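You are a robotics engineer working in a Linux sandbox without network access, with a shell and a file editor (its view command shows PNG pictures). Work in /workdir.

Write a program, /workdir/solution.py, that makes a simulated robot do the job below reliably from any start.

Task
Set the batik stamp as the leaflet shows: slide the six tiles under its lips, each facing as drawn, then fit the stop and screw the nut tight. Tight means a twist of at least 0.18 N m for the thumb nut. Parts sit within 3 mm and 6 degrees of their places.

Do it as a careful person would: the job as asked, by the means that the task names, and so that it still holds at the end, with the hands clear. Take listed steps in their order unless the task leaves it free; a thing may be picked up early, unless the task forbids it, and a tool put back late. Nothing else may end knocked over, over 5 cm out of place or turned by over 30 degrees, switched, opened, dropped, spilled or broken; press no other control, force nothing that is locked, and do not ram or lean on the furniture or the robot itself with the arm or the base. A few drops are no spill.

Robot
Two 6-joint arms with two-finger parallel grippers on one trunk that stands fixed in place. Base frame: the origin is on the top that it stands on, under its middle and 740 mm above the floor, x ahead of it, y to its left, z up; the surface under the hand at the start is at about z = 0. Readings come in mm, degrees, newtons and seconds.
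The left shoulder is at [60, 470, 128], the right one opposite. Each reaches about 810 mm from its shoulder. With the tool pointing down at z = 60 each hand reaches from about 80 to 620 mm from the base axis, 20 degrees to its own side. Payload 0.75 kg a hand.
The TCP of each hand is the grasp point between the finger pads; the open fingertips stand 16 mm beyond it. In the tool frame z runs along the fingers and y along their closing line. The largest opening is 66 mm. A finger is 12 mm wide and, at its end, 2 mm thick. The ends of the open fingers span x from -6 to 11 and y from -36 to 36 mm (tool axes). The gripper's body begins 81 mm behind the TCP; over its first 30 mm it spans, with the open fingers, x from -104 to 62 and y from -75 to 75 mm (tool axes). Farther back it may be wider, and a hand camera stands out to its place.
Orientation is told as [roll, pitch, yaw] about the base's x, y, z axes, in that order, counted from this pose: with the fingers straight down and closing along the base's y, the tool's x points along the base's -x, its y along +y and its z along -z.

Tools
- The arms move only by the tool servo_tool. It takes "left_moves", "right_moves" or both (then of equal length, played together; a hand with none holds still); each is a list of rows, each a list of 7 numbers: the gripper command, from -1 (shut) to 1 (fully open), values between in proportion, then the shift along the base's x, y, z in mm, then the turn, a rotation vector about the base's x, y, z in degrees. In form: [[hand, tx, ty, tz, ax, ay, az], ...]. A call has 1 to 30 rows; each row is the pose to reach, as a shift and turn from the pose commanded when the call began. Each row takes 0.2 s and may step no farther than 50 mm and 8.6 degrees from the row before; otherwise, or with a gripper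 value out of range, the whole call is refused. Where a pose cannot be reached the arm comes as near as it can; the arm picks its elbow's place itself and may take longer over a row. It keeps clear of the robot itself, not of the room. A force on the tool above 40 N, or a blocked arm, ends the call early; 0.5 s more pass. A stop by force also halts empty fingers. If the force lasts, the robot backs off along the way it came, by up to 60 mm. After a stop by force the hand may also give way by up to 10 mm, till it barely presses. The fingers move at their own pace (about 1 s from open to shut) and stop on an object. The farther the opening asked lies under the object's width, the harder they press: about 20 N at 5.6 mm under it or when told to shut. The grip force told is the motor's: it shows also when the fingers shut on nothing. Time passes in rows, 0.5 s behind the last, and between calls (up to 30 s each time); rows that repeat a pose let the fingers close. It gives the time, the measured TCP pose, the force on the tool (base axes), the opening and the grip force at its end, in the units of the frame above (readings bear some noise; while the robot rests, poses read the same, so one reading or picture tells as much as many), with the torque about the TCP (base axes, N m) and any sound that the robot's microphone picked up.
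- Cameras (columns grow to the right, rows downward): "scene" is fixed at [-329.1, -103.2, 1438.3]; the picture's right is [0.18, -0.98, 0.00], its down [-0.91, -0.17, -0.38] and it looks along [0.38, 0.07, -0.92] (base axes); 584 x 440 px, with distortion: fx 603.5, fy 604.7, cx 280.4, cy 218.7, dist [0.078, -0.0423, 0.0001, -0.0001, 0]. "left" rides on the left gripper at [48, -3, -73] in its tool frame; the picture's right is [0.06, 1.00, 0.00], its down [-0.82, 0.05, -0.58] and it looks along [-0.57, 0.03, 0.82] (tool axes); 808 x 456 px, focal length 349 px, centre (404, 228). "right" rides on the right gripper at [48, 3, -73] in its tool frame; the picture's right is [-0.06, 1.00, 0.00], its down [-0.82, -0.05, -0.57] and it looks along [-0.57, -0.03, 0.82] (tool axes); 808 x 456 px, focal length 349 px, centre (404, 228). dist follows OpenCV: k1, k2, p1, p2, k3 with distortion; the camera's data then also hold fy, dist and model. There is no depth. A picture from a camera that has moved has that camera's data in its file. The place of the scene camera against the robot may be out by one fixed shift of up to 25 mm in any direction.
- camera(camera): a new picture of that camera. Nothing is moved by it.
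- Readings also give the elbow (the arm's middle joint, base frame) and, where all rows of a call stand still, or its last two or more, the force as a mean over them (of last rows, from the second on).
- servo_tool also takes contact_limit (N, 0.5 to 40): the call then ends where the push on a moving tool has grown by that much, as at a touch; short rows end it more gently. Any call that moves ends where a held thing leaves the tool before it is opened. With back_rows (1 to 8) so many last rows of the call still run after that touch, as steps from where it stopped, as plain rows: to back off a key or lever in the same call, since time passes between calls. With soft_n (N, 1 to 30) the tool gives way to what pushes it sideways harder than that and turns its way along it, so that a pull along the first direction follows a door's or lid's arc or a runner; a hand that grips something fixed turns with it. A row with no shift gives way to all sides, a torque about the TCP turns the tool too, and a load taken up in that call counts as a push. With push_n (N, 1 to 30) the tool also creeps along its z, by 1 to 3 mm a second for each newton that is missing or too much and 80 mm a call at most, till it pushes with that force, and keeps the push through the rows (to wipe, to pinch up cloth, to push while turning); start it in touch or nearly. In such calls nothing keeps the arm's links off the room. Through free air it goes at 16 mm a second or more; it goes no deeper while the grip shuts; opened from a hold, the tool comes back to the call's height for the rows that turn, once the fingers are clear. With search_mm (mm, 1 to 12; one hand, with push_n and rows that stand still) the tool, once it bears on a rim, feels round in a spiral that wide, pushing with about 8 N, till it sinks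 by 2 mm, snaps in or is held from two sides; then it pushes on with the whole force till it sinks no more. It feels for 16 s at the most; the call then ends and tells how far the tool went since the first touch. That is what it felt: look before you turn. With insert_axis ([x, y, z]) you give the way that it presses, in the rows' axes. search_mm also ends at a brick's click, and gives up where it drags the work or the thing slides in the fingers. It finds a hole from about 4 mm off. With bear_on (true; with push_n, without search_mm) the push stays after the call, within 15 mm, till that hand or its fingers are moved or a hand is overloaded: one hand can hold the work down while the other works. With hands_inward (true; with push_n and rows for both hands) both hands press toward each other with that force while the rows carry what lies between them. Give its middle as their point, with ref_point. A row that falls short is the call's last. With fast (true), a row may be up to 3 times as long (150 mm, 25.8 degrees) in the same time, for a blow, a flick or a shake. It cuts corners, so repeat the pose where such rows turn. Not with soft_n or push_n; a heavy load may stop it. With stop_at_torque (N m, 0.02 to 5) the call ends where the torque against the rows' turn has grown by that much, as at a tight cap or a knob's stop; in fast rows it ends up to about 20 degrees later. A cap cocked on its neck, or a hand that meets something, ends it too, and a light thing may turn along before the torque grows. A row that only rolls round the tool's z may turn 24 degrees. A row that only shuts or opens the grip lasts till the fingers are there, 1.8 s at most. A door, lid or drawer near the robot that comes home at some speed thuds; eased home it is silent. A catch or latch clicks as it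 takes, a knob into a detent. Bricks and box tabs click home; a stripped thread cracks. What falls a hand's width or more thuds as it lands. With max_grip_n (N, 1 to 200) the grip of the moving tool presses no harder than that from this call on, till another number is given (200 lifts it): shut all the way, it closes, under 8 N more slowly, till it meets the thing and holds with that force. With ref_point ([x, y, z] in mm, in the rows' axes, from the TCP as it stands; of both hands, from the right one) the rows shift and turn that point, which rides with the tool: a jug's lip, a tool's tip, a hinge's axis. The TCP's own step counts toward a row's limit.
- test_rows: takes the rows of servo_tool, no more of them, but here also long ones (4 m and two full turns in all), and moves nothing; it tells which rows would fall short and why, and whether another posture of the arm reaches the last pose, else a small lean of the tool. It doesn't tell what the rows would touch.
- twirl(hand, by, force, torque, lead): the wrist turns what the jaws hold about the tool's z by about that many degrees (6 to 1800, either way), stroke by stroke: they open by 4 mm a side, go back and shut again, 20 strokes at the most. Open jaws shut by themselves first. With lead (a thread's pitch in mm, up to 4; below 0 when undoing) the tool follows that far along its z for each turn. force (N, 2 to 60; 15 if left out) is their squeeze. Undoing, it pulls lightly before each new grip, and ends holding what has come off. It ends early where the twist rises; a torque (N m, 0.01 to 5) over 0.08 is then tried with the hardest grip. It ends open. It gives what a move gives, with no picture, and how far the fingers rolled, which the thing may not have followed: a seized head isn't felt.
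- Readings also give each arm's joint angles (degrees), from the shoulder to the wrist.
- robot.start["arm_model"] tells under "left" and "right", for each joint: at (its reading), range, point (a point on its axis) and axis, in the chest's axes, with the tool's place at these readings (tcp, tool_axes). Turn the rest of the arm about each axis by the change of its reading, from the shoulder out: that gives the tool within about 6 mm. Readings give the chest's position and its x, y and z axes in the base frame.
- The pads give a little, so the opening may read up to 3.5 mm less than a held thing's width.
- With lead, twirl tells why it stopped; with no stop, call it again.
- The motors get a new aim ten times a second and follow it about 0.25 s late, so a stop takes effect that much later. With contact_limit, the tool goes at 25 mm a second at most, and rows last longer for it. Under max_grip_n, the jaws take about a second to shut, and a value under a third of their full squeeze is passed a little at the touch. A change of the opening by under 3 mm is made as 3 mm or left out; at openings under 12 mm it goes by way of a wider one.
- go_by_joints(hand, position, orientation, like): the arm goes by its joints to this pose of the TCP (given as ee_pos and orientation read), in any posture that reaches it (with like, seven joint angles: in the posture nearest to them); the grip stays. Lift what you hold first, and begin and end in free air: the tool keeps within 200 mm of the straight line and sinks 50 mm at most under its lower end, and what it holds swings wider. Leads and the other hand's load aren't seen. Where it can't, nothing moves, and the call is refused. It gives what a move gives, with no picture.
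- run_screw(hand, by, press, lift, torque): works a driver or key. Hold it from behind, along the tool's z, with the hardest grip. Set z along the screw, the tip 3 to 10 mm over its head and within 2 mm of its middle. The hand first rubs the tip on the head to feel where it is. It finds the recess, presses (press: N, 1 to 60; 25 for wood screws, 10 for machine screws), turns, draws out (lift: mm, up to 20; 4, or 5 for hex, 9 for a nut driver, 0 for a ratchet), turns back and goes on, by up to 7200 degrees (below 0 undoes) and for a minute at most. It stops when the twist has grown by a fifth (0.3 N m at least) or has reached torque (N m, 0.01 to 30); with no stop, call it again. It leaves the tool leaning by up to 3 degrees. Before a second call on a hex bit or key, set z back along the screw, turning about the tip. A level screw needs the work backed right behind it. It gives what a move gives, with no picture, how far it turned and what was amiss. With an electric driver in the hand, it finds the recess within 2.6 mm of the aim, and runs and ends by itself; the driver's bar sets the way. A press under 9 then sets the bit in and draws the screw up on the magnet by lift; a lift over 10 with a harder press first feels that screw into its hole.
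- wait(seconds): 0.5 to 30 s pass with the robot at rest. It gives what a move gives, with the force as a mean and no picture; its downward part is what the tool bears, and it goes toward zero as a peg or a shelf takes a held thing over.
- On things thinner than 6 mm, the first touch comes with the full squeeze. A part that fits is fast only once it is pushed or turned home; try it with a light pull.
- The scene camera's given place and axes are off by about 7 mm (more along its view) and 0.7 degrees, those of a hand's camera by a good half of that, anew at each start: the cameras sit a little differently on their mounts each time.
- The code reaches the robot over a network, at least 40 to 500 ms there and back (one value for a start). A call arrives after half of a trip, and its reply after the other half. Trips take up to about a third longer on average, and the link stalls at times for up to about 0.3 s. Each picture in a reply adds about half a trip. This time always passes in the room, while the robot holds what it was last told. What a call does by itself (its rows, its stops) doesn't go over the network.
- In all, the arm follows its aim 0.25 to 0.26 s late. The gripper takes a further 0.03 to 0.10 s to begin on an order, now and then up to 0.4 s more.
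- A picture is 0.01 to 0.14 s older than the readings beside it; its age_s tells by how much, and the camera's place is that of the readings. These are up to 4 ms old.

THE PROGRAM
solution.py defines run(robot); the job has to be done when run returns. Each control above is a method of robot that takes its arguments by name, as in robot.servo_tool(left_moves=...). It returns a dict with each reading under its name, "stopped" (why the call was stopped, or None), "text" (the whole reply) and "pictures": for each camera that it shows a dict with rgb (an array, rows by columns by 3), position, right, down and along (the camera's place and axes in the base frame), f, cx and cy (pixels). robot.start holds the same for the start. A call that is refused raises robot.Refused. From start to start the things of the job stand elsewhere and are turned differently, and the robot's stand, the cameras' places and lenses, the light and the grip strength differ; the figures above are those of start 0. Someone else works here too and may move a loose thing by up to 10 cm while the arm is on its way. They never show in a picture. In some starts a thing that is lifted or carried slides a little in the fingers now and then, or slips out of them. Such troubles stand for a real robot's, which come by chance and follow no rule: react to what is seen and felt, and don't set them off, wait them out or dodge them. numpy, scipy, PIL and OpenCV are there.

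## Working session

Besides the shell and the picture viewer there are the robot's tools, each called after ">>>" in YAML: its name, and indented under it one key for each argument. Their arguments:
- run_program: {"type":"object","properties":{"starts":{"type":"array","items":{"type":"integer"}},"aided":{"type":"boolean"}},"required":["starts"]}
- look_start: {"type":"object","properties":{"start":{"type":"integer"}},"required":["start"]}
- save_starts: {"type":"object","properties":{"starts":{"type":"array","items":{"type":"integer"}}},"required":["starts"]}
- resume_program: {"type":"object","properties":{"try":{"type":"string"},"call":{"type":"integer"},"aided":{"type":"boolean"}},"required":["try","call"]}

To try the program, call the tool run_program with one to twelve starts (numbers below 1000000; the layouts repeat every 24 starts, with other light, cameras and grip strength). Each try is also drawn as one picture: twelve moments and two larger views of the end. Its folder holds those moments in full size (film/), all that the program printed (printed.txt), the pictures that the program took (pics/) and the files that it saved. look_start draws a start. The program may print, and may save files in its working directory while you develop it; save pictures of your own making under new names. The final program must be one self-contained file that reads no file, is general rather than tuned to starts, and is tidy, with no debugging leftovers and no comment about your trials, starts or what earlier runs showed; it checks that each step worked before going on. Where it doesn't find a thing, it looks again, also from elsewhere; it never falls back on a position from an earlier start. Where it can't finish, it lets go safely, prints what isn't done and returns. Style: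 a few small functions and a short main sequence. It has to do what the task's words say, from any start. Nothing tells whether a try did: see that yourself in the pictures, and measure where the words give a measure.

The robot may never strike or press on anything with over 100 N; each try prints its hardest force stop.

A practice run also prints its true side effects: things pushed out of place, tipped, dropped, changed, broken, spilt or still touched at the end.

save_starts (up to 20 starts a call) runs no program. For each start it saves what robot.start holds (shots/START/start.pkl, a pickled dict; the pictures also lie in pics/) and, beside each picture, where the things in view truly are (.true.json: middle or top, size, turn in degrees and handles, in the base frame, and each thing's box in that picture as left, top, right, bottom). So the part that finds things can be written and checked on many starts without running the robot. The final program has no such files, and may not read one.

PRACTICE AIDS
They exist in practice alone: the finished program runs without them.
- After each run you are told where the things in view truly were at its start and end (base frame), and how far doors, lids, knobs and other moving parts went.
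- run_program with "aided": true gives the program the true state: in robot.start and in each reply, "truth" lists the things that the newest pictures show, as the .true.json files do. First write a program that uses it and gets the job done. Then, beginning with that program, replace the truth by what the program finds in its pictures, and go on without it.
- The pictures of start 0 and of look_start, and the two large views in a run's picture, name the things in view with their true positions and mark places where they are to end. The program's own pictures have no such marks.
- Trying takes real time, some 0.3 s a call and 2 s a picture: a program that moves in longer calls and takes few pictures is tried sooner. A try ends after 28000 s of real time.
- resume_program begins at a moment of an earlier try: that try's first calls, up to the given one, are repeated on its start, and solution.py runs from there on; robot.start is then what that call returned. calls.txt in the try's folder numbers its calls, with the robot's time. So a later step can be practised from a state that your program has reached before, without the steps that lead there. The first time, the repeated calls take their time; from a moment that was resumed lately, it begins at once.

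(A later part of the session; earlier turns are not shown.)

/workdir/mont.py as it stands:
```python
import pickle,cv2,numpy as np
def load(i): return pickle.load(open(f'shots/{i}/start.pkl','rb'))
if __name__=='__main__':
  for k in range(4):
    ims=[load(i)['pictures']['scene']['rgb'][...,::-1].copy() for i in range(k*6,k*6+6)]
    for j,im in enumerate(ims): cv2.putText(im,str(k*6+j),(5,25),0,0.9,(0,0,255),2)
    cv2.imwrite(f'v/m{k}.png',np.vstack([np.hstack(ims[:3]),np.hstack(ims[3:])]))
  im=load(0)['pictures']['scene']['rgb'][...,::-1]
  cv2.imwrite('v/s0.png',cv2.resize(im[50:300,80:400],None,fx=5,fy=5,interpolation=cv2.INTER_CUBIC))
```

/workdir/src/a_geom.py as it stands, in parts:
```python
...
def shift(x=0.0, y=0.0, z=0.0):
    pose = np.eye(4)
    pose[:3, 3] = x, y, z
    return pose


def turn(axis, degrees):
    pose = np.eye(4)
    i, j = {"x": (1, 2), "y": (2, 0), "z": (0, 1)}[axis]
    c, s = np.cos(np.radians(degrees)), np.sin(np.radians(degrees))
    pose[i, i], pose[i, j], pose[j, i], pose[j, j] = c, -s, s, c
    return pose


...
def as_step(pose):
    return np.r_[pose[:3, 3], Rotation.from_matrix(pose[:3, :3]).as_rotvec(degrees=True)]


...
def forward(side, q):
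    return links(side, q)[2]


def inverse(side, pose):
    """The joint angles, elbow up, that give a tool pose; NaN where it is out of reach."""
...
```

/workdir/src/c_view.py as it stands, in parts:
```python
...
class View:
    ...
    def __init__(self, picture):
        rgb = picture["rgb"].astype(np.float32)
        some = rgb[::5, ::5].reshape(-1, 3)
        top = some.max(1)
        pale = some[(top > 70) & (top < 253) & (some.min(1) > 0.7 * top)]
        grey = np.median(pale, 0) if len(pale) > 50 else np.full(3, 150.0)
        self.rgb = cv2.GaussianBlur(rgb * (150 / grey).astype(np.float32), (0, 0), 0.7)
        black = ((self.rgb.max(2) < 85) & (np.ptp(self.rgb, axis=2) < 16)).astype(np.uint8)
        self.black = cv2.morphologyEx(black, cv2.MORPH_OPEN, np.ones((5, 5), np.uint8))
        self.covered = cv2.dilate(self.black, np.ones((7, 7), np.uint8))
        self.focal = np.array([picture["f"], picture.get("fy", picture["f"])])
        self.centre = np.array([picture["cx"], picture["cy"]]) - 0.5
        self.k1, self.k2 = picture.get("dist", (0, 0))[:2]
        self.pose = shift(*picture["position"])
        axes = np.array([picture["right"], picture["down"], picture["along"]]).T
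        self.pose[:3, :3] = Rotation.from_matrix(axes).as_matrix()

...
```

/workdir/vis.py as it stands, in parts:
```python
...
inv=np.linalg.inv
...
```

View /workdir/v/a.png

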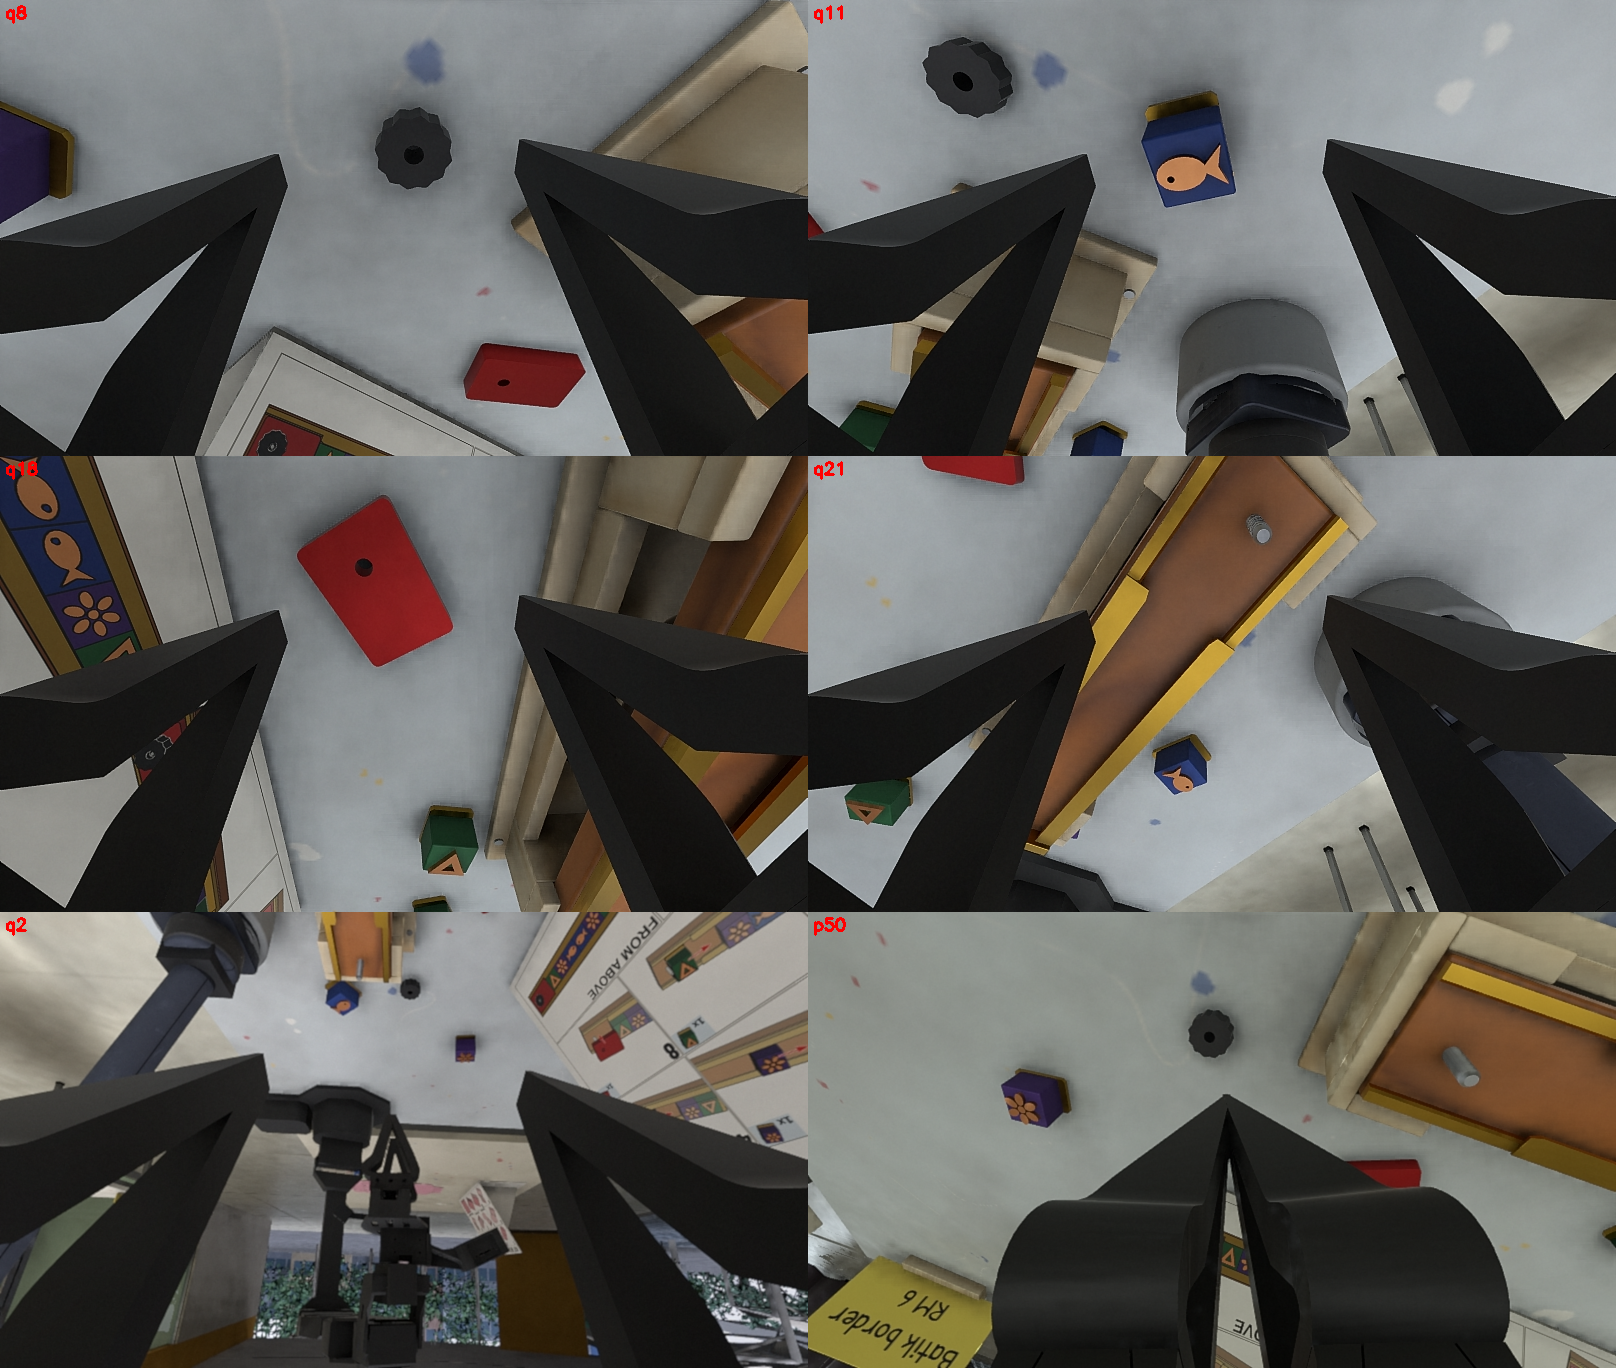

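```bash
cd /workdir; python - <<'E'
from mont import *
ims=[]
for i in (2,4,5,7,9,12,15,18,22):
    im=load(i)['pictures']['scene']['rgb'][...,::-1].copy(); cv2.putText(im,str(i),(5,25),0,0.9,(0,0,255),2); ims.append(im)
cv2.imwrite('v/a.png',np.vstack([np.hstack(ims[k:k+3]) for k in (0,3,6)]))
import json
for i in range(24):
    t=json.load(open(f'shots/{i}/pics/000_scene.true.json'))['things']
    s=load(i)
    print(i,[(x['name'][:4],x['centre'][:2],x['yaw']) for x in t if x['name'] in('leaflet','stamp back')],len(t),np.round(s['pictures']['scene']['position']))
E
```

```text
0 [('leaf', [423.0, 192.0], -84.0)] 9 [-329. -103. 1438.]
1 [('leaf', [400.0, -100.0], -92.0), ('stam', [140.0, -100.0], -90.0)] 10 [-395. -636.  658.]
2 [('stam', [360.0, 100.0], 90.0), ('leaf', [174.0, 6.0], 86.0)] 10 [ 793.  261. 1018.]
3 [('leaf', [421.0, 112.0], -94.0), ('stam', [140.0, 100.0], -90.0)] 10 [-167.  -61. 1082.]
4 [('stam', [110.0, -50.0], 90.0)] 9 [ 378.   47. 1137.]
5 [('leaf', [444.0, -149.0], -85.0), ('stam', [140.0, -100.0], -90.0)] 10 [-180.  294. 1055.]
6 [('leaf', [426.0, -133.0], -91.0), ('stam', [140.0, -50.0], -90.0)] 10 [ -84.  -62. 1020.]
7 [('leaf', [427.0, 56.0], -87.0)] 9 [-123. -244. 1076.]
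8 [('leaf', [446.0, 104.0], -82.0)] 9 [-1.890e+02 -1.000e+00  1.123e+03]
9 [('leaf', [419.0, -54.0], -95.0)] 9 [ -99.  -77. 1055.]
10 [('leaf', [441.0, -79.0], -81.0), ('stam', [140.0, -100.0], -90.0)] 10 [-642.  798. 1379.]
11 [('leaf', [413.0, 24.0], -91.0), ('stam', [140.0, 0.0], -90.0)] 10 [-323.  106. 1280.]
12 [('stam', [140.0, 0.0], -90.0), ('leaf', [348.0, -109.0], -102.0)] 10 [-224.  467.  939.]
13 [('leaf', [396.0, -84.0], -91.0), ('stam', [140.0, -100.0], -90.0)] 10 [-159.   48.  993.]
14 [] 8 [-317. -599.  830.]
15 [('stam', [140.0, 0.0], -90.0)] 9 [-102. -322. 1045.]
16 [('leaf', [421.0, -26.0], -87.0)] 9 [-138. -240. 1066.]
17 [('leaf', [426.0, 110.0], -97.0)] 9 [-119.  133. 1096.]
18 [('leaf', [441.0, 116.0], -85.0), ('stam', [140.0, 100.0], -90.0)] 10 [-276. -401. 1378.]
19 [('leaf', [437.0, -7.0], -93.0), ('stam', [140.0, 0.0], -90.0)] 10 [-388.   72. 1394.]
20 [('leaf', [443.0, 29.0], -87.0)] 9 [ -94. -130. 1124.]
21 [] 8 [-272.  268. 1400.]
22 [('stam', [140.0, 0.0], -90.0), ('leaf', [401.0, -98.0], -93.0)] 10 [-132.   23. 1034.]
23 [('leaf', [444.0, -108.0], -73.0), ('stam', [140.0, -100.0], -90.0)] 10 [-250.  -26. 1107.]
```

View /workdir/v/a.png

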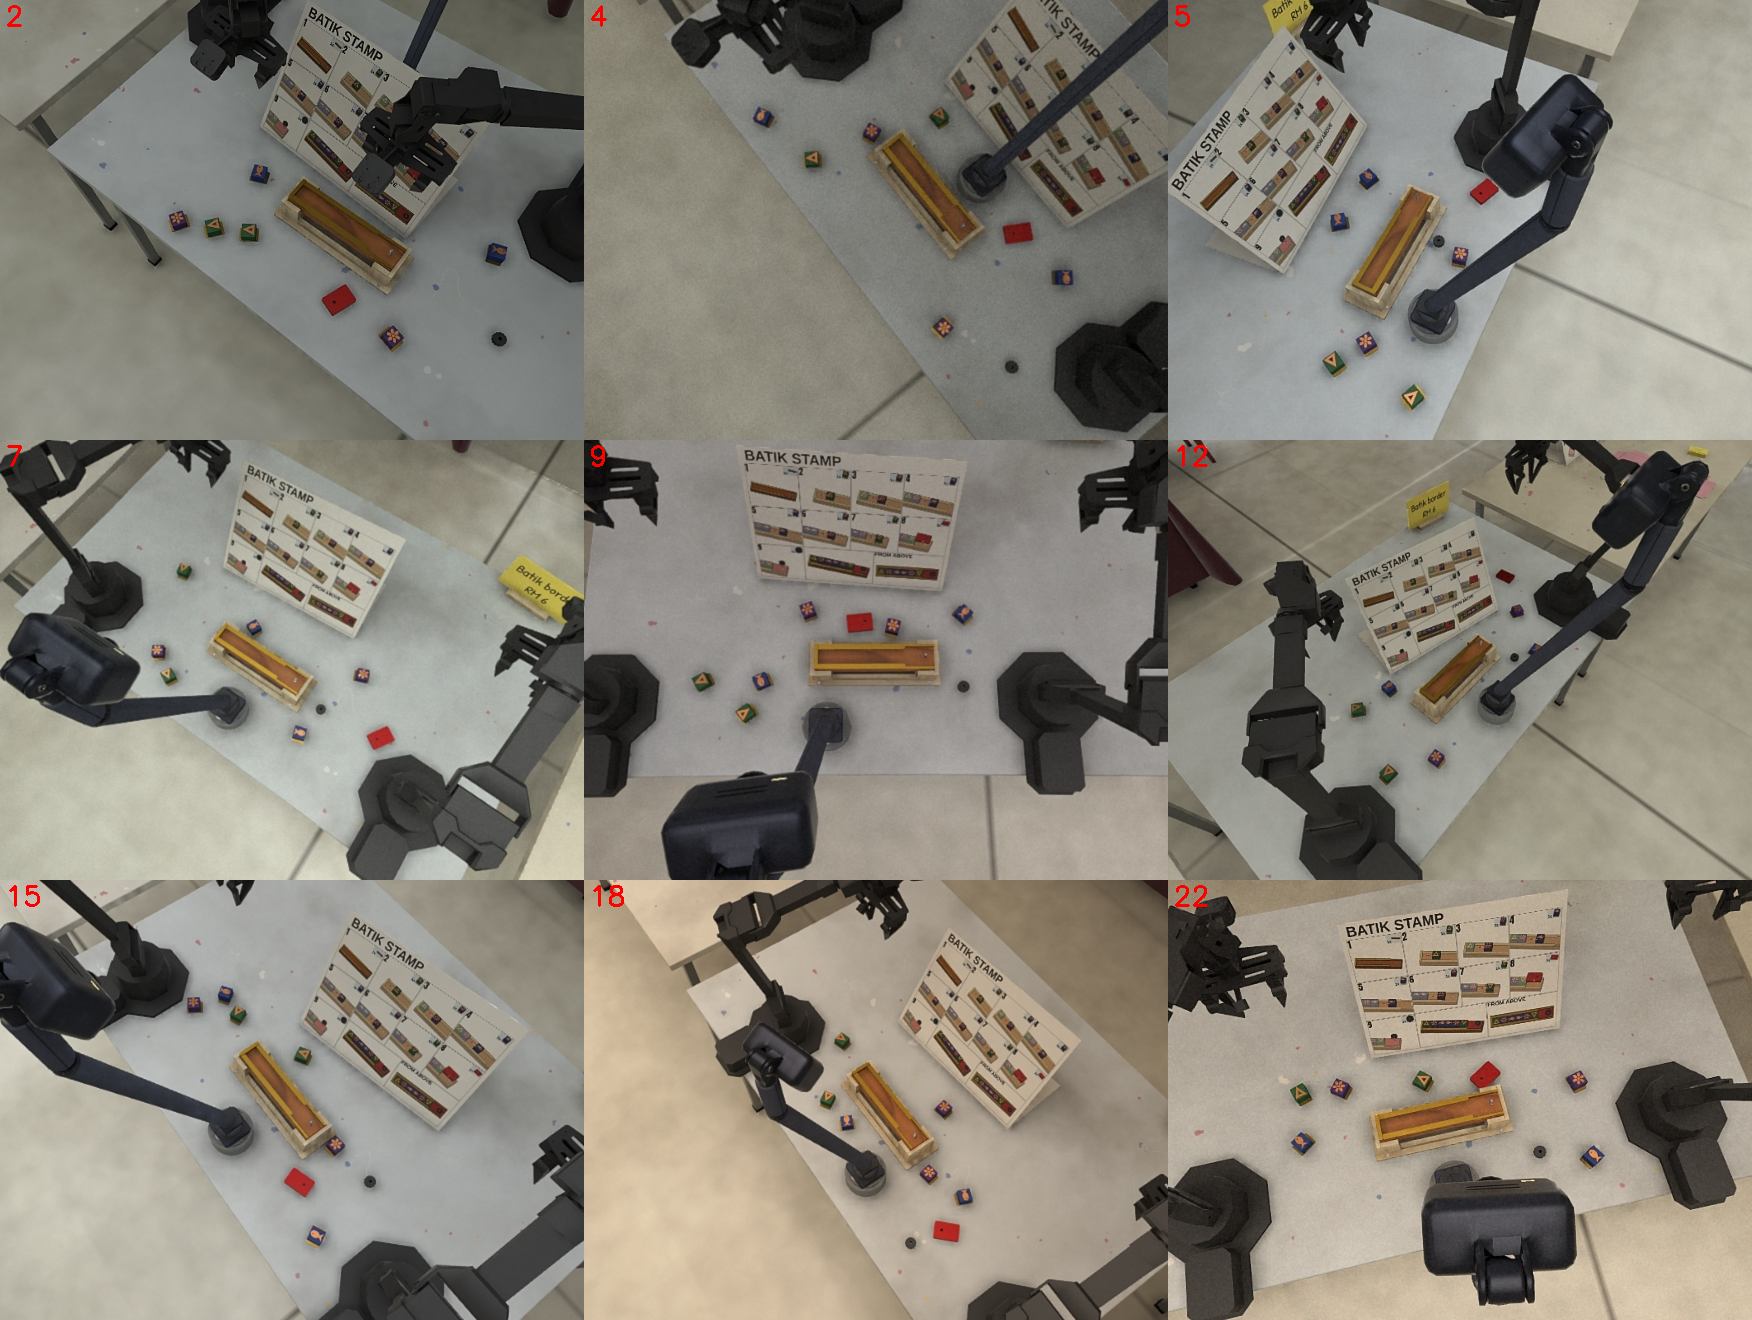

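```bash
cd /workdir; mkdir -p old; mv kin.py vis.py xlib.py t[1-6].py ba.py leafs.py fits.pkl pfits.pkl old/ 2>/dev/null
cat > build.py <<'E'
# build.py [dev files...] : concatenates src/[a-y]_*.py and the given dev files into solution.py
import sys,glob
parts=sorted(glob.glob('src/[a-y]_*.py'))+sys.argv[1:]
open('solution.py','w').write('\n'.join(open(f).read() for f in parts))
import py_compile; py_compile.compile('solution.py',cfile='/tmp/x.pyc',doraise=True)
E
mkdir -p dev
cat > dev/survey.py <<'E'
import pickle
def rd(r,h):
    T=shift(*r[h+'_ee_pos']); T[:3,:3]=Rotation.from_euler('xyz',r[h+'_orientation'],degrees=True).as_matrix(); return T@DOWN
def run(robot):
    log=[]; aim={h:inverse(h,rd(robot.start,h)) for h in SHOULDER}
    def go(goal):
        n=1
        for h in goal:
            a,b=forward(h,aim[h]),forward(h,goal[h]); n=max(n,int(abs(goal[h]-aim[h]).max()/6)+1,int(norm((a-b)[:3,3])/35)+1)
        rows={}
        for h in goal:
            C=forward(h,aim[h]); Ts=[forward(h,aim[h]+(goal[h]-aim[h])*min(1,(i+1)/n)) for i in range(n+1)]
            rows[h+'_moves']=[[1,*map(float,T[:3,3]-C[:3,3]),*map(float,as_step(T@inv(C))[3:])] for T in Ts]; aim[h]=goal[h]
        return robot.servo_tool(**rows)
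    for k,w in enumerate((-10,25,60,95,125)):
        r=go({h:inverse(h,shift(*SHOULDER[h][:2])@turn('z',w*s)@shift(240,0,330)@DOWN) for h,s in(('left',-1),('right',1))})
        for c in ('left','right')+(('scene',) if k==0 else ()):
            p=robot.camera(camera=c); log.append(dict(h=c,r=r,pic=p['pictures'][c],truth=p.get('truth')))
    pickle.dump(log,open('log.pkl','wb'))
E
python build.py dev/survey.py; python - <<'E'
import pickle
A=pickle.load(open('runs/005_start27/log.pkl','rb')); p=A[8]['pic']; print({k:v for k,v in p.items() if k!='rgb'}); print({k:v for k,v in A[8]['r'].items() if k!='text'})
E
```

```text
{'position': array([ 150.6, -127.7,  119.7]), 'right': array([-0.5968,  0.8024, -0.003 ]), 'down': array([0.6514, 0.4867, 0.582 ]), 'along': array([ 0.4684,  0.3454, -0.8132]), 'f': 349.4, 'cx': 404.0, 'cy': 228.0, 'age_s': 0.024}
{'stopped': None, 'clock': 30.7, 'left_ee_pos': [179.5, 299.9, 330.1], 'left_orientation': [-0.6, -0.1, -90.1], 'left_force': [-0.4, 1.7, -2.9], 'left_moment': [-0.1, -0.08, -0.01], 'left_finger_gap': 65.9, 'left_finger_force': 0.1, 'left_joint angles': [54.4, -24.9, 0.0, 94.5, 0.6, 110.7, -35.5], 'left_elbow': [18.0, 529.0, 425.0], 'right_ee_pos': [189.3, -99.1, 46.9], 'right_orientation': [-0.1, -0.4, 40.1], 'right_force': [0.3, 0.8, 2.4], 'right_moment': [-0.11, 0.1, -0.03], 'right_finger_gap': 65.9, 'right_finger_force': 0.0, 'right_joint angles': [70.9, 15.1, 0.0, 106.2, -0.3, 58.5, 31.0], 'right_elbow': [104.0, -342.1, 401.9], "right joints allow a turn about the tool's z of": [140.0, -200.0], 'chest position': [0.1, -0.1, 127.9], 'chest axes': [[1.0, 0.0, 0.0], [0.0, 1.0, 0.0], [0.0, 0.0, 1.0]], 'pictures': {}}
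```

>>> run_program:
  starts: [24,25,26,51,28,29,30,31,32,33,34,35]
  aided: true

```text
start 24: the program ran to its end; ended at 11 s after 16 calls; force stops 0; side effects: none; picture: runs/007_start24/film.png
truly, at the start (base frame, mm): shoot tile middle [65.0, 247.0, 15.0], turned -8.0 degrees; flower tile middle [240.0, 226.0, 15.0], turned -4.0 degrees; fish tile middle [290.0, 484.0, 15.0], turned 5.0 degrees; fish tile middle [128.0, -95.0, 15.0], turned 3.0 degrees; flower tile middle [203.0, 298.0, 15.0], turned 169.0 degrees; shoot tile middle [107.0, 317.0, 15.0], turned -168.0 degrees; end stop middle [359.0, -185.0, 5.0], turned -108.0 degrees; thumb nut middle [274.0, 50.0, 7.0], turned -84.0 degrees; leaflet middle [423.0, 192.0, 133.0], turned -84.0 degrees; stamp back middle [140.0, 100.0, 49.0], turned -90.0 degrees
truly, at the end (base frame, mm): shoot tile middle [65.0, 247.0, 15.0], turned -8.0 degrees; flower tile middle [240.0, 226.0, 15.0], turned -4.0 degrees; fish tile middle [290.0, 484.0, 15.0], turned 5.0 degrees; fish tile middle [128.0, -95.0, 15.0], turned 3.0 degrees; flower tile middle [203.0, 298.0, 15.0], turned 169.0 degrees; shoot tile middle [107.0, 317.0, 15.0], turned -168.0 degrees; end stop middle [359.0, -185.0, 5.0], turned -108.0 degrees; thumb nut middle [274.0, 50.0, 7.0], turned -84.0 degrees; stamp back middle [140.0, 100.0, 49.0], turned -90.0 degrees

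start 25: the program ran to its end; ended at 14 s after 16 calls; force stops 0; side effects: none; picture: runs/007_start25/film.png
truly, at the start (base frame, mm): shoot tile middle [235.0, -65.0, 15.0], turned -3.0 degrees; flower tile middle [44.0, -175.0, 15.0], turned 35.0 degrees; fish tile middle [205.0, 114.0, 15.0], turned 74.0 degrees; fish tile middle [240.0, -172.0, 15.0], turned -93.0 degrees; flower tile middle [183.0, 264.0, 15.0], turned -146.0 degrees; shoot tile middle [339.0, 185.0, 15.0], turned -48.0 degrees; end stop middle [354.0, -401.0, 5.0], turned -134.0 degrees; thumb nut middle [259.0, -338.0, 7.0], turned 62.0 degrees; leaflet middle [400.0, -100.0, 133.0], turned -92.0 degrees; stamp back middle [140.0, -100.0, 49.0], turned -90.0 degrees
truly, at the end (base frame, mm): shoot tile middle [235.0, -65.0, 15.0], turned -3.0 degrees; flower tile middle [44.0, -175.0, 15.0], turned 35.0 degrees; fish tile middle [205.0, 114.0, 15.0], turned 74.0 degrees; fish tile middle [240.0, -172.0, 15.0], turned -93.0 degrees; flower tile middle [183.0, 264.0, 15.0], turned -146.0 degrees; shoot tile middle [339.0, 185.0, 15.0], turned -48.0 degrees; end stop middle [354.0, -401.0, 5.0], turned -134.0 degrees; thumb nut middle [259.0, -338.0, 7.0], turned 62.0 degrees; stamp back middle [140.0, -100.0, 49.0], turned -90.0 degrees

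start 26: the program ran to its end; ended at 12 s after 16 calls; force stops 0; side effects: none; picture: runs/007_start26/film.png
truly, at the start (base frame, mm): shoot tile middle [479.0, -56.0, 15.0], turned -144.0 degrees; flower tile middle [477.0, 297.0, 15.0], turned 166.0 degrees; fish tile middle [356.0, -127.0, 15.0], turned -157.0 degrees; fish tile middle [202.0, 369.0, 15.0], turned 108.0 degrees; flower tile middle [550.0, -190.0, 15.0], turned -121.0 degrees; shoot tile middle [516.0, -122.0, 15.0], turned -128.0 degrees; end stop middle [477.0, 175.0, 5.0], turned -20.0 degrees; thumb nut middle [352.0, 457.0, 7.0], turned 87.0 degrees; leaflet middle [174.0, 6.0, 133.0], turned 86.0 degrees; stamp back middle [360.0, 100.0, 49.0], turned 90.0 degrees
truly, at the end (base frame, mm): shoot tile middle [479.0, -56.0, 15.0], turned -144.0 degrees; flower tile middle [477.0, 297.0, 15.0], turned 166.0 degrees; fish tile middle [356.0, -127.0, 15.0], turned -157.0 degrees; fish tile middle [202.0, 369.0, 15.0], turned 108.0 degrees; flower tile middle [550.0, -190.0, 15.0], turned -121.0 degrees; shoot tile middle [516.0, -122.0, 15.0], turned -128.0 degrees; end stop middle [477.0, 175.0, 5.0], turned -20.0 degrees; thumb nut middle [352.0, 457.0, 7.0], turned 87.0 degrees; leaflet middle [174.0, 6.0, 133.0], turned 86.0 degrees

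start 51: the program ran to its end; ended at 11 s after 16 calls; force stops 0; side effects: none; picture: runs/007_start51/film.png
truly, at the start (base frame, mm): shoot tile middle [225.0, 336.0, 15.0], turned 15.0 degrees; flower tile middle [279.0, -211.0, 15.0], turned 9.0 degrees; fish tile middle [53.0, 162.0, 15.0], turned 156.0 degrees; fish tile middle [104.0, -112.0, 15.0], turned 42.0 degrees; flower tile middle [98.0, 270.0, 15.0], turned 20.0 degrees; shoot tile middle [221.0, 209.0, 15.0], turned 169.0 degrees; end stop middle [257.0, 39.0, 5.0], turned -62.0 degrees; thumb nut middle [188.0, -98.0, 7.0], turned -30.0 degrees; leaflet middle [421.0, 112.0, 133.0], turned -94.0 degrees; stamp back middle [140.0, 100.0, 49.0], turned -90.0 degrees
truly, at the end (base frame, mm): shoot tile middle [225.0, 336.0, 15.0], turned 15.0 degrees; flower tile middle [279.0, -211.0, 15.0], turned 9.0 degrees; fish tile middle [53.0, 162.0, 15.0], turned 156.0 degrees; fish tile middle [104.0, -112.0, 15.0], turned 42.0 degrees; flower tile middle [98.0, 270.0, 15.0], turned 20.0 degrees; shoot tile middle [221.0, 209.0, 15.0], turned 169.0 degrees; end stop middle [257.0, 39.0, 5.0], turned -62.0 degrees; thumb nut middle [188.0, -98.0, 7.0], turned -30.0 degrees; stamp back middle [140.0, 100.0, 49.0], turned -90.0 degrees

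start 28: the program ran to its end; ended at 14 s after 16 calls; force stops 0; side effects: none; picture: runs/007_start28/film.png
truly, at the start (base frame, mm): shoot tile middle [260.0, -259.0, 15.0], turned -124.0 degrees; flower tile middle [262.0, 193.0, 15.0], turned -84.0 degrees; fish tile middle [288.0, -402.0, 15.0], turned 28.0 degrees; fish tile middle [-2.0, 268.0, 15.0], turned 51.0 degrees; flower tile middle [121.0, -227.0, 15.0], turned -66.0 degrees; shoot tile middle [-19.0, -163.0, 15.0], turned -1.0 degrees; end stop middle [9.0, 139.0, 5.0], turned -30.0 degrees; thumb nut middle [201.0, 340.0, 7.0], turned -146.0 degrees; stamp back middle [110.0, -50.0, 49.0], turned 90.0 degrees
truly, at the end (base frame, mm): shoot tile middle [260.0, -259.0, 15.0], turned -124.0 degrees; flower tile middle [262.0, 193.0, 15.0], turned -84.0 degrees; fish tile middle [288.0, -402.0, 15.0], turned 28.0 degrees; fish tile middle [-2.0, 268.0, 15.0], turned 51.0 degrees; flower tile middle [121.0, -227.0, 15.0], turned -66.0 degrees; shoot tile middle [-19.0, -163.0, 15.0], turned -1.0 degrees; end stop middle [9.0, 139.0, 5.0], turned -30.0 degrees; thumb nut middle [201.0, 340.0, 7.0], turned -146.0 degrees; leaflet middle [-177.0, -13.0, 133.0], turned 90.0 degrees; stamp back middle [110.0, -50.0, 49.0], turned 90.0 degrees

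start 29: the program ran to its end; ended at 12 s after 16 calls; force stops 0; side effects: none; picture: runs/007_start29/film.png
truly, at the start (base frame, mm): shoot tile middle [133.0, 163.0, 15.0], turned 64.0 degrees; flower tile middle [10.0, -146.0, 15.0], turned -166.0 degrees; fish tile middle [287.0, -103.0, 15.0], turned -51.0 degrees; fish tile middle [285.0, -230.0, 15.0], turned 160.0 degrees; flower tile middle [96.0, 103.0, 15.0], turned 60.0 degrees; shoot tile middle [-34.0, 152.0, 15.0], turned 157.0 degrees; end stop middle [32.0, -320.0, 5.0], turned 68.0 degrees; thumb nut middle [68.0, -160.0, 7.0], turned 23.0 degrees; leaflet middle [444.0, -149.0, 133.0], turned -85.0 degrees; stamp back middle [140.0, -100.0, 49.0], turned -90.0 degrees
truly, at the end (base frame, mm): shoot tile middle [133.0, 163.0, 15.0], turned 64.0 degrees; flower tile middle [10.0, -146.0, 15.0], turned -166.0 degrees; fish tile middle [287.0, -103.0, 15.0], turned -51.0 degrees; fish tile middle [285.0, -230.0, 15.0], turned 160.0 degrees; flower tile middle [96.0, 103.0, 15.0], turned 60.0 degrees; shoot tile middle [-34.0, 152.0, 15.0], turned 157.0 degrees; thumb nut middle [68.0, -160.0, 7.0], turned 23.0 degrees; stamp back middle [140.0, -100.0, 49.0], turned -90.0 degrees

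start 30: the program ran to its end; ended at 13 s after 16 calls; force stops 0; side effects: none; picture: runs/007_start30/film.png
truly, at the start (base frame, mm): shoot tile middle [213.0, -3.0, 15.0], turned -35.0 degrees; flower tile middle [192.0, -403.0, 15.0], turned 66.0 degrees; fish tile middle [109.0, 119.0, 15.0], turned -104.0 degrees; fish tile middle [108.0, -307.0, 15.0], turned 44.0 degrees; flower tile middle [193.0, 143.0, 15.0], turned -109.0 degrees; shoot tile middle [230.0, 223.0, 15.0], turned 7.0 degrees; end stop middle [23.0, -317.0, 5.0], turned 159.0 degrees; thumb nut middle [80.0, -215.0, 7.0], turned -55.0 degrees; leaflet middle [426.0, -133.0, 133.0], turned -91.0 degrees; stamp back middle [140.0, -50.0, 49.0], turned -90.0 degrees
truly, at the end (base frame, mm): shoot tile middle [213.0, -3.0, 15.0], turned -35.0 degrees; flower tile middle [192.0, -403.0, 15.0], turned 66.0 degrees; fish tile middle [109.0, 119.0, 15.0], turned -104.0 degrees; fish tile middle [108.0, -307.0, 15.0], turned 44.0 degrees; flower tile middle [193.0, 143.0, 15.0], turned -109.0 degrees; shoot tile middle [230.0, 223.0, 15.0], turned 7.0 degrees; end stop middle [23.0, -317.0, 5.0], turned 159.0 degrees; thumb nut middle [80.0, -215.0, 7.0], turned -55.0 degrees; stamp back middle [140.0, -50.0, 49.0], turned -90.0 degrees

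start 31: the program ran to its end; ended at 13 s after 16 calls; force stops 0; side effects: none; picture: runs/007_start31/film.png
truly, at the start (base frame, mm): shoot tile middle [244.0, 337.0, 15.0], turned 104.0 degrees; flower tile middle [265.0, -231.0, 15.0], turned -159.0 degrees; fish tile middle [216.0, 77.0, 15.0], turned 156.0 degrees; fish tile middle [49.0, -180.0, 15.0], turned -72.0 degrees; flower tile middle [18.0, 241.0, 15.0], turned 126.0 degrees; shoot tile middle [-19.0, 178.0, 15.0], turned 154.0 degrees; end stop middle [156.0, -350.0, 5.0], turned 148.0 degrees; thumb nut middle [131.0, -190.0, 7.0], turned 88.0 degrees; leaflet middle [427.0, 56.0, 133.0], turned -87.0 degrees; stamp back middle [140.0, 0.0, 49.0], turned -90.0 degrees
truly, at the end (base frame, mm): shoot tile middle [244.0, 337.0, 15.0], turned 104.0 degrees; flower tile middle [265.0, -231.0, 15.0], turned -159.0 degrees; fish tile middle [216.0, 77.0, 15.0], turned 156.0 degrees; fish tile middle [49.0, -180.0, 15.0], turned -72.0 degrees; flower tile middle [18.0, 241.0, 15.0], turned 126.0 degrees; shoot tile middle [-19.0, 178.0, 15.0], turned 154.0 degrees; end stop middle [156.0, -350.0, 5.0], turned 148.0 degrees; thumb nut middle [131.0, -190.0, 7.0], turned 88.0 degrees; stamp back middle [140.0, 0.0, 49.0], turned -90.0 degrees

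start 32: the program ran to its end; ended at 13 s after 16 calls; force stops 0; side effects: none; picture: runs/007_start32/film.png
truly, at the start (base frame, mm): shoot tile middle [274.0, 132.0, 15.0], turned -89.0 degrees; flower tile middle [22.0, -306.0, 15.0], turned -167.0 degrees; fish tile middle [11.0, 235.0, 15.0], turned -58.0 degrees; fish tile middle [150.0, -115.0, 15.0], turned -118.0 degrees; flower tile middle [109.0, 297.0, 15.0], turned 74.0 degrees; shoot tile middle [192.0, 271.0, 15.0], turned -76.0 degrees; end stop middle [141.0, -225.0, 5.0], turned -125.0 degrees; thumb nut middle [240.0, -80.0, 7.0], turned -133.0 degrees; leaflet middle [446.0, 104.0, 133.0], turned -82.0 degrees; stamp back middle [140.0, 100.0, 49.0], turned -90.0 degrees
truly, at the end (base frame, mm): shoot tile middle [274.0, 132.0, 15.0], turned -89.0 degrees; flower tile middle [22.0, -306.0, 15.0], turned -167.0 degrees; fish tile middle [11.0, 235.0, 15.0], turned -58.0 degrees; fish tile middle [150.0, -115.0, 15.0], turned -118.0 degrees; flower tile middle [109.0, 297.0, 15.0], turned 74.0 degrees; shoot tile middle [192.0, 271.0, 15.0], turned -76.0 degrees; end stop middle [141.0, -225.0, 5.0], turned -125.0 degrees; thumb nut middle [240.0, -80.0, 7.0], turned -133.0 degrees; stamp back middle [140.0, 100.0, 49.0], turned -90.0 degrees

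start 33: the program ran to its end; ended at 14 s after 16 calls; force stops 0; side effects: none; picture: runs/007_start33/film.png
truly, at the start (base frame, mm): shoot tile middle [99.0, 271.0, 15.0], turned 29.0 degrees; flower tile middle [220.0, -143.0, 15.0], turned -104.0 degrees; fish tile middle [99.0, 144.0, 15.0], turned -156.0 degrees; fish tile middle [248.0, -300.0, 15.0], turned -44.0 degrees; flower tile middle [259.0, 47.0, 15.0], turned -68.0 degrees; shoot tile middle [30.0, 174.0, 15.0], turned -142.0 degrees; end stop middle [233.0, -69.0, 5.0], turned -84.0 degrees; thumb nut middle [87.0, -294.0, 7.0], turned -20.0 degrees; leaflet middle [419.0, -54.0, 133.0], turned -95.0 degrees; stamp back middle [140.0, -100.0, 49.0], turned -90.0 degrees
truly, at the end (base frame, mm): shoot tile middle [99.0, 271.0, 15.0], turned 29.0 degrees; flower tile middle [220.0, -143.0, 15.0], turned -104.0 degrees; fish tile middle [99.0, 144.0, 15.0], turned -156.0 degrees; fish tile middle [248.0, -300.0, 15.0], turned -44.0 degrees; flower tile middle [259.0, 47.0, 15.0], turned -68.0 degrees; shoot tile middle [30.0, 174.0, 15.0], turned -142.0 degrees; end stop middle [233.0, -69.0, 5.0], turned -84.0 degrees; thumb nut middle [87.0, -294.0, 7.0], turned -20.0 degrees; stamp back middle [140.0, -100.0, 49.0], turned -90.0 degrees

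start 34: the program ran to its end; ended at 22 s after 16 calls; force stops 0; side effects: none; picture: runs/007_start34/film.png
truly, at the start (base frame, mm): shoot tile middle [151.0, 212.0, 15.0], turned -138.0 degrees; flower tile middle [218.0, -257.0, 15.0], turned 116.0 degrees; fish tile middle [217.0, -9.0, 15.0], turned 63.0 degrees; fish tile middle [233.0, -180.0, 15.0], turned 8.0 degrees; flower tile middle [138.0, 303.0, 15.0], turned 1.0 degrees; shoot tile middle [223.0, 118.0, 15.0], turned -85.0 degrees; end stop middle [410.0, -379.0, 5.0], turned -175.0 degrees; thumb nut middle [46.0, -302.0, 7.0], turned -44.0 degrees; leaflet middle [441.0, -79.0, 133.0], turned -81.0 degrees; stamp back middle [140.0, -100.0, 49.0], turned -90.0 degrees
truly, at the end (base frame, mm): shoot tile middle [151.0, 212.0, 15.0], turned -138.0 degrees; flower tile middle [218.0, -257.0, 15.0], turned 116.0 degrees; fish tile middle [217.0, -9.0, 15.0], turned 63.0 degrees; fish tile middle [233.0, -180.0, 15.0], turned 8.0 degrees; flower tile middle [138.0, 303.0, 15.0], turned 1.0 degrees; shoot tile middle [223.0, 118.0, 15.0], turned -85.0 degrees; end stop middle [410.0, -379.0, 5.0], turned -175.0 degrees; thumb nut middle [46.0, -302.0, 7.0], turned -44.0 degrees; stamp back middle [140.0, -100.0, 49.0], turned -90.0 degrees

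start 35: the program ran to its end; ended at 21 s after 16 calls; force stops 0; side effects: none; picture: runs/007_start35/film.png
truly, at the start (base frame, mm): shoot tile middle [224.0, -74.0, 15.0], turned 108.0 degrees; flower tile middle [200.0, -327.0, 15.0], turned -64.0 degrees; fish tile middle [178.0, 324.0, 15.0], turned -13.0 degrees; fish tile middle [195.0, -249.0, 15.0], turned 4.0 degrees; flower tile middle [130.0, 172.0, 15.0], turned 58.0 degrees; shoot tile middle [254.0, 142.0, 15.0], turned 4.0 degrees; end stop middle [276.0, -225.0, 5.0], turned 95.0 degrees; thumb nut middle [-7.0, -315.0, 7.0], turned 24.0 degrees; leaflet middle [413.0, 24.0, 133.0], turned -91.0 degrees; stamp back middle [140.0, 0.0, 49.0], turned -90.0 degrees
truly, at the end (base frame, mm): shoot tile middle [224.0, -74.0, 15.0], turned 108.0 degrees; flower tile middle [200.0, -327.0, 15.0], turned -64.0 degrees; fish tile middle [178.0, 324.0, 15.0], turned -13.0 degrees; fish tile middle [195.0, -249.0, 15.0], turned 4.0 degrees; flower tile middle [130.0, 172.0, 15.0], turned 58.0 degrees; shoot tile middle [254.0, 142.0, 15.0], turned 4.0 degrees; end stop middle [276.0, -225.0, 5.0], turned 95.0 degrees; thumb nut middle [-7.0, -315.0, 7.0], turned 24.0 degrees; stamp back middle [140.0, 0.0, 49.0], turned -90.0 degrees
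```

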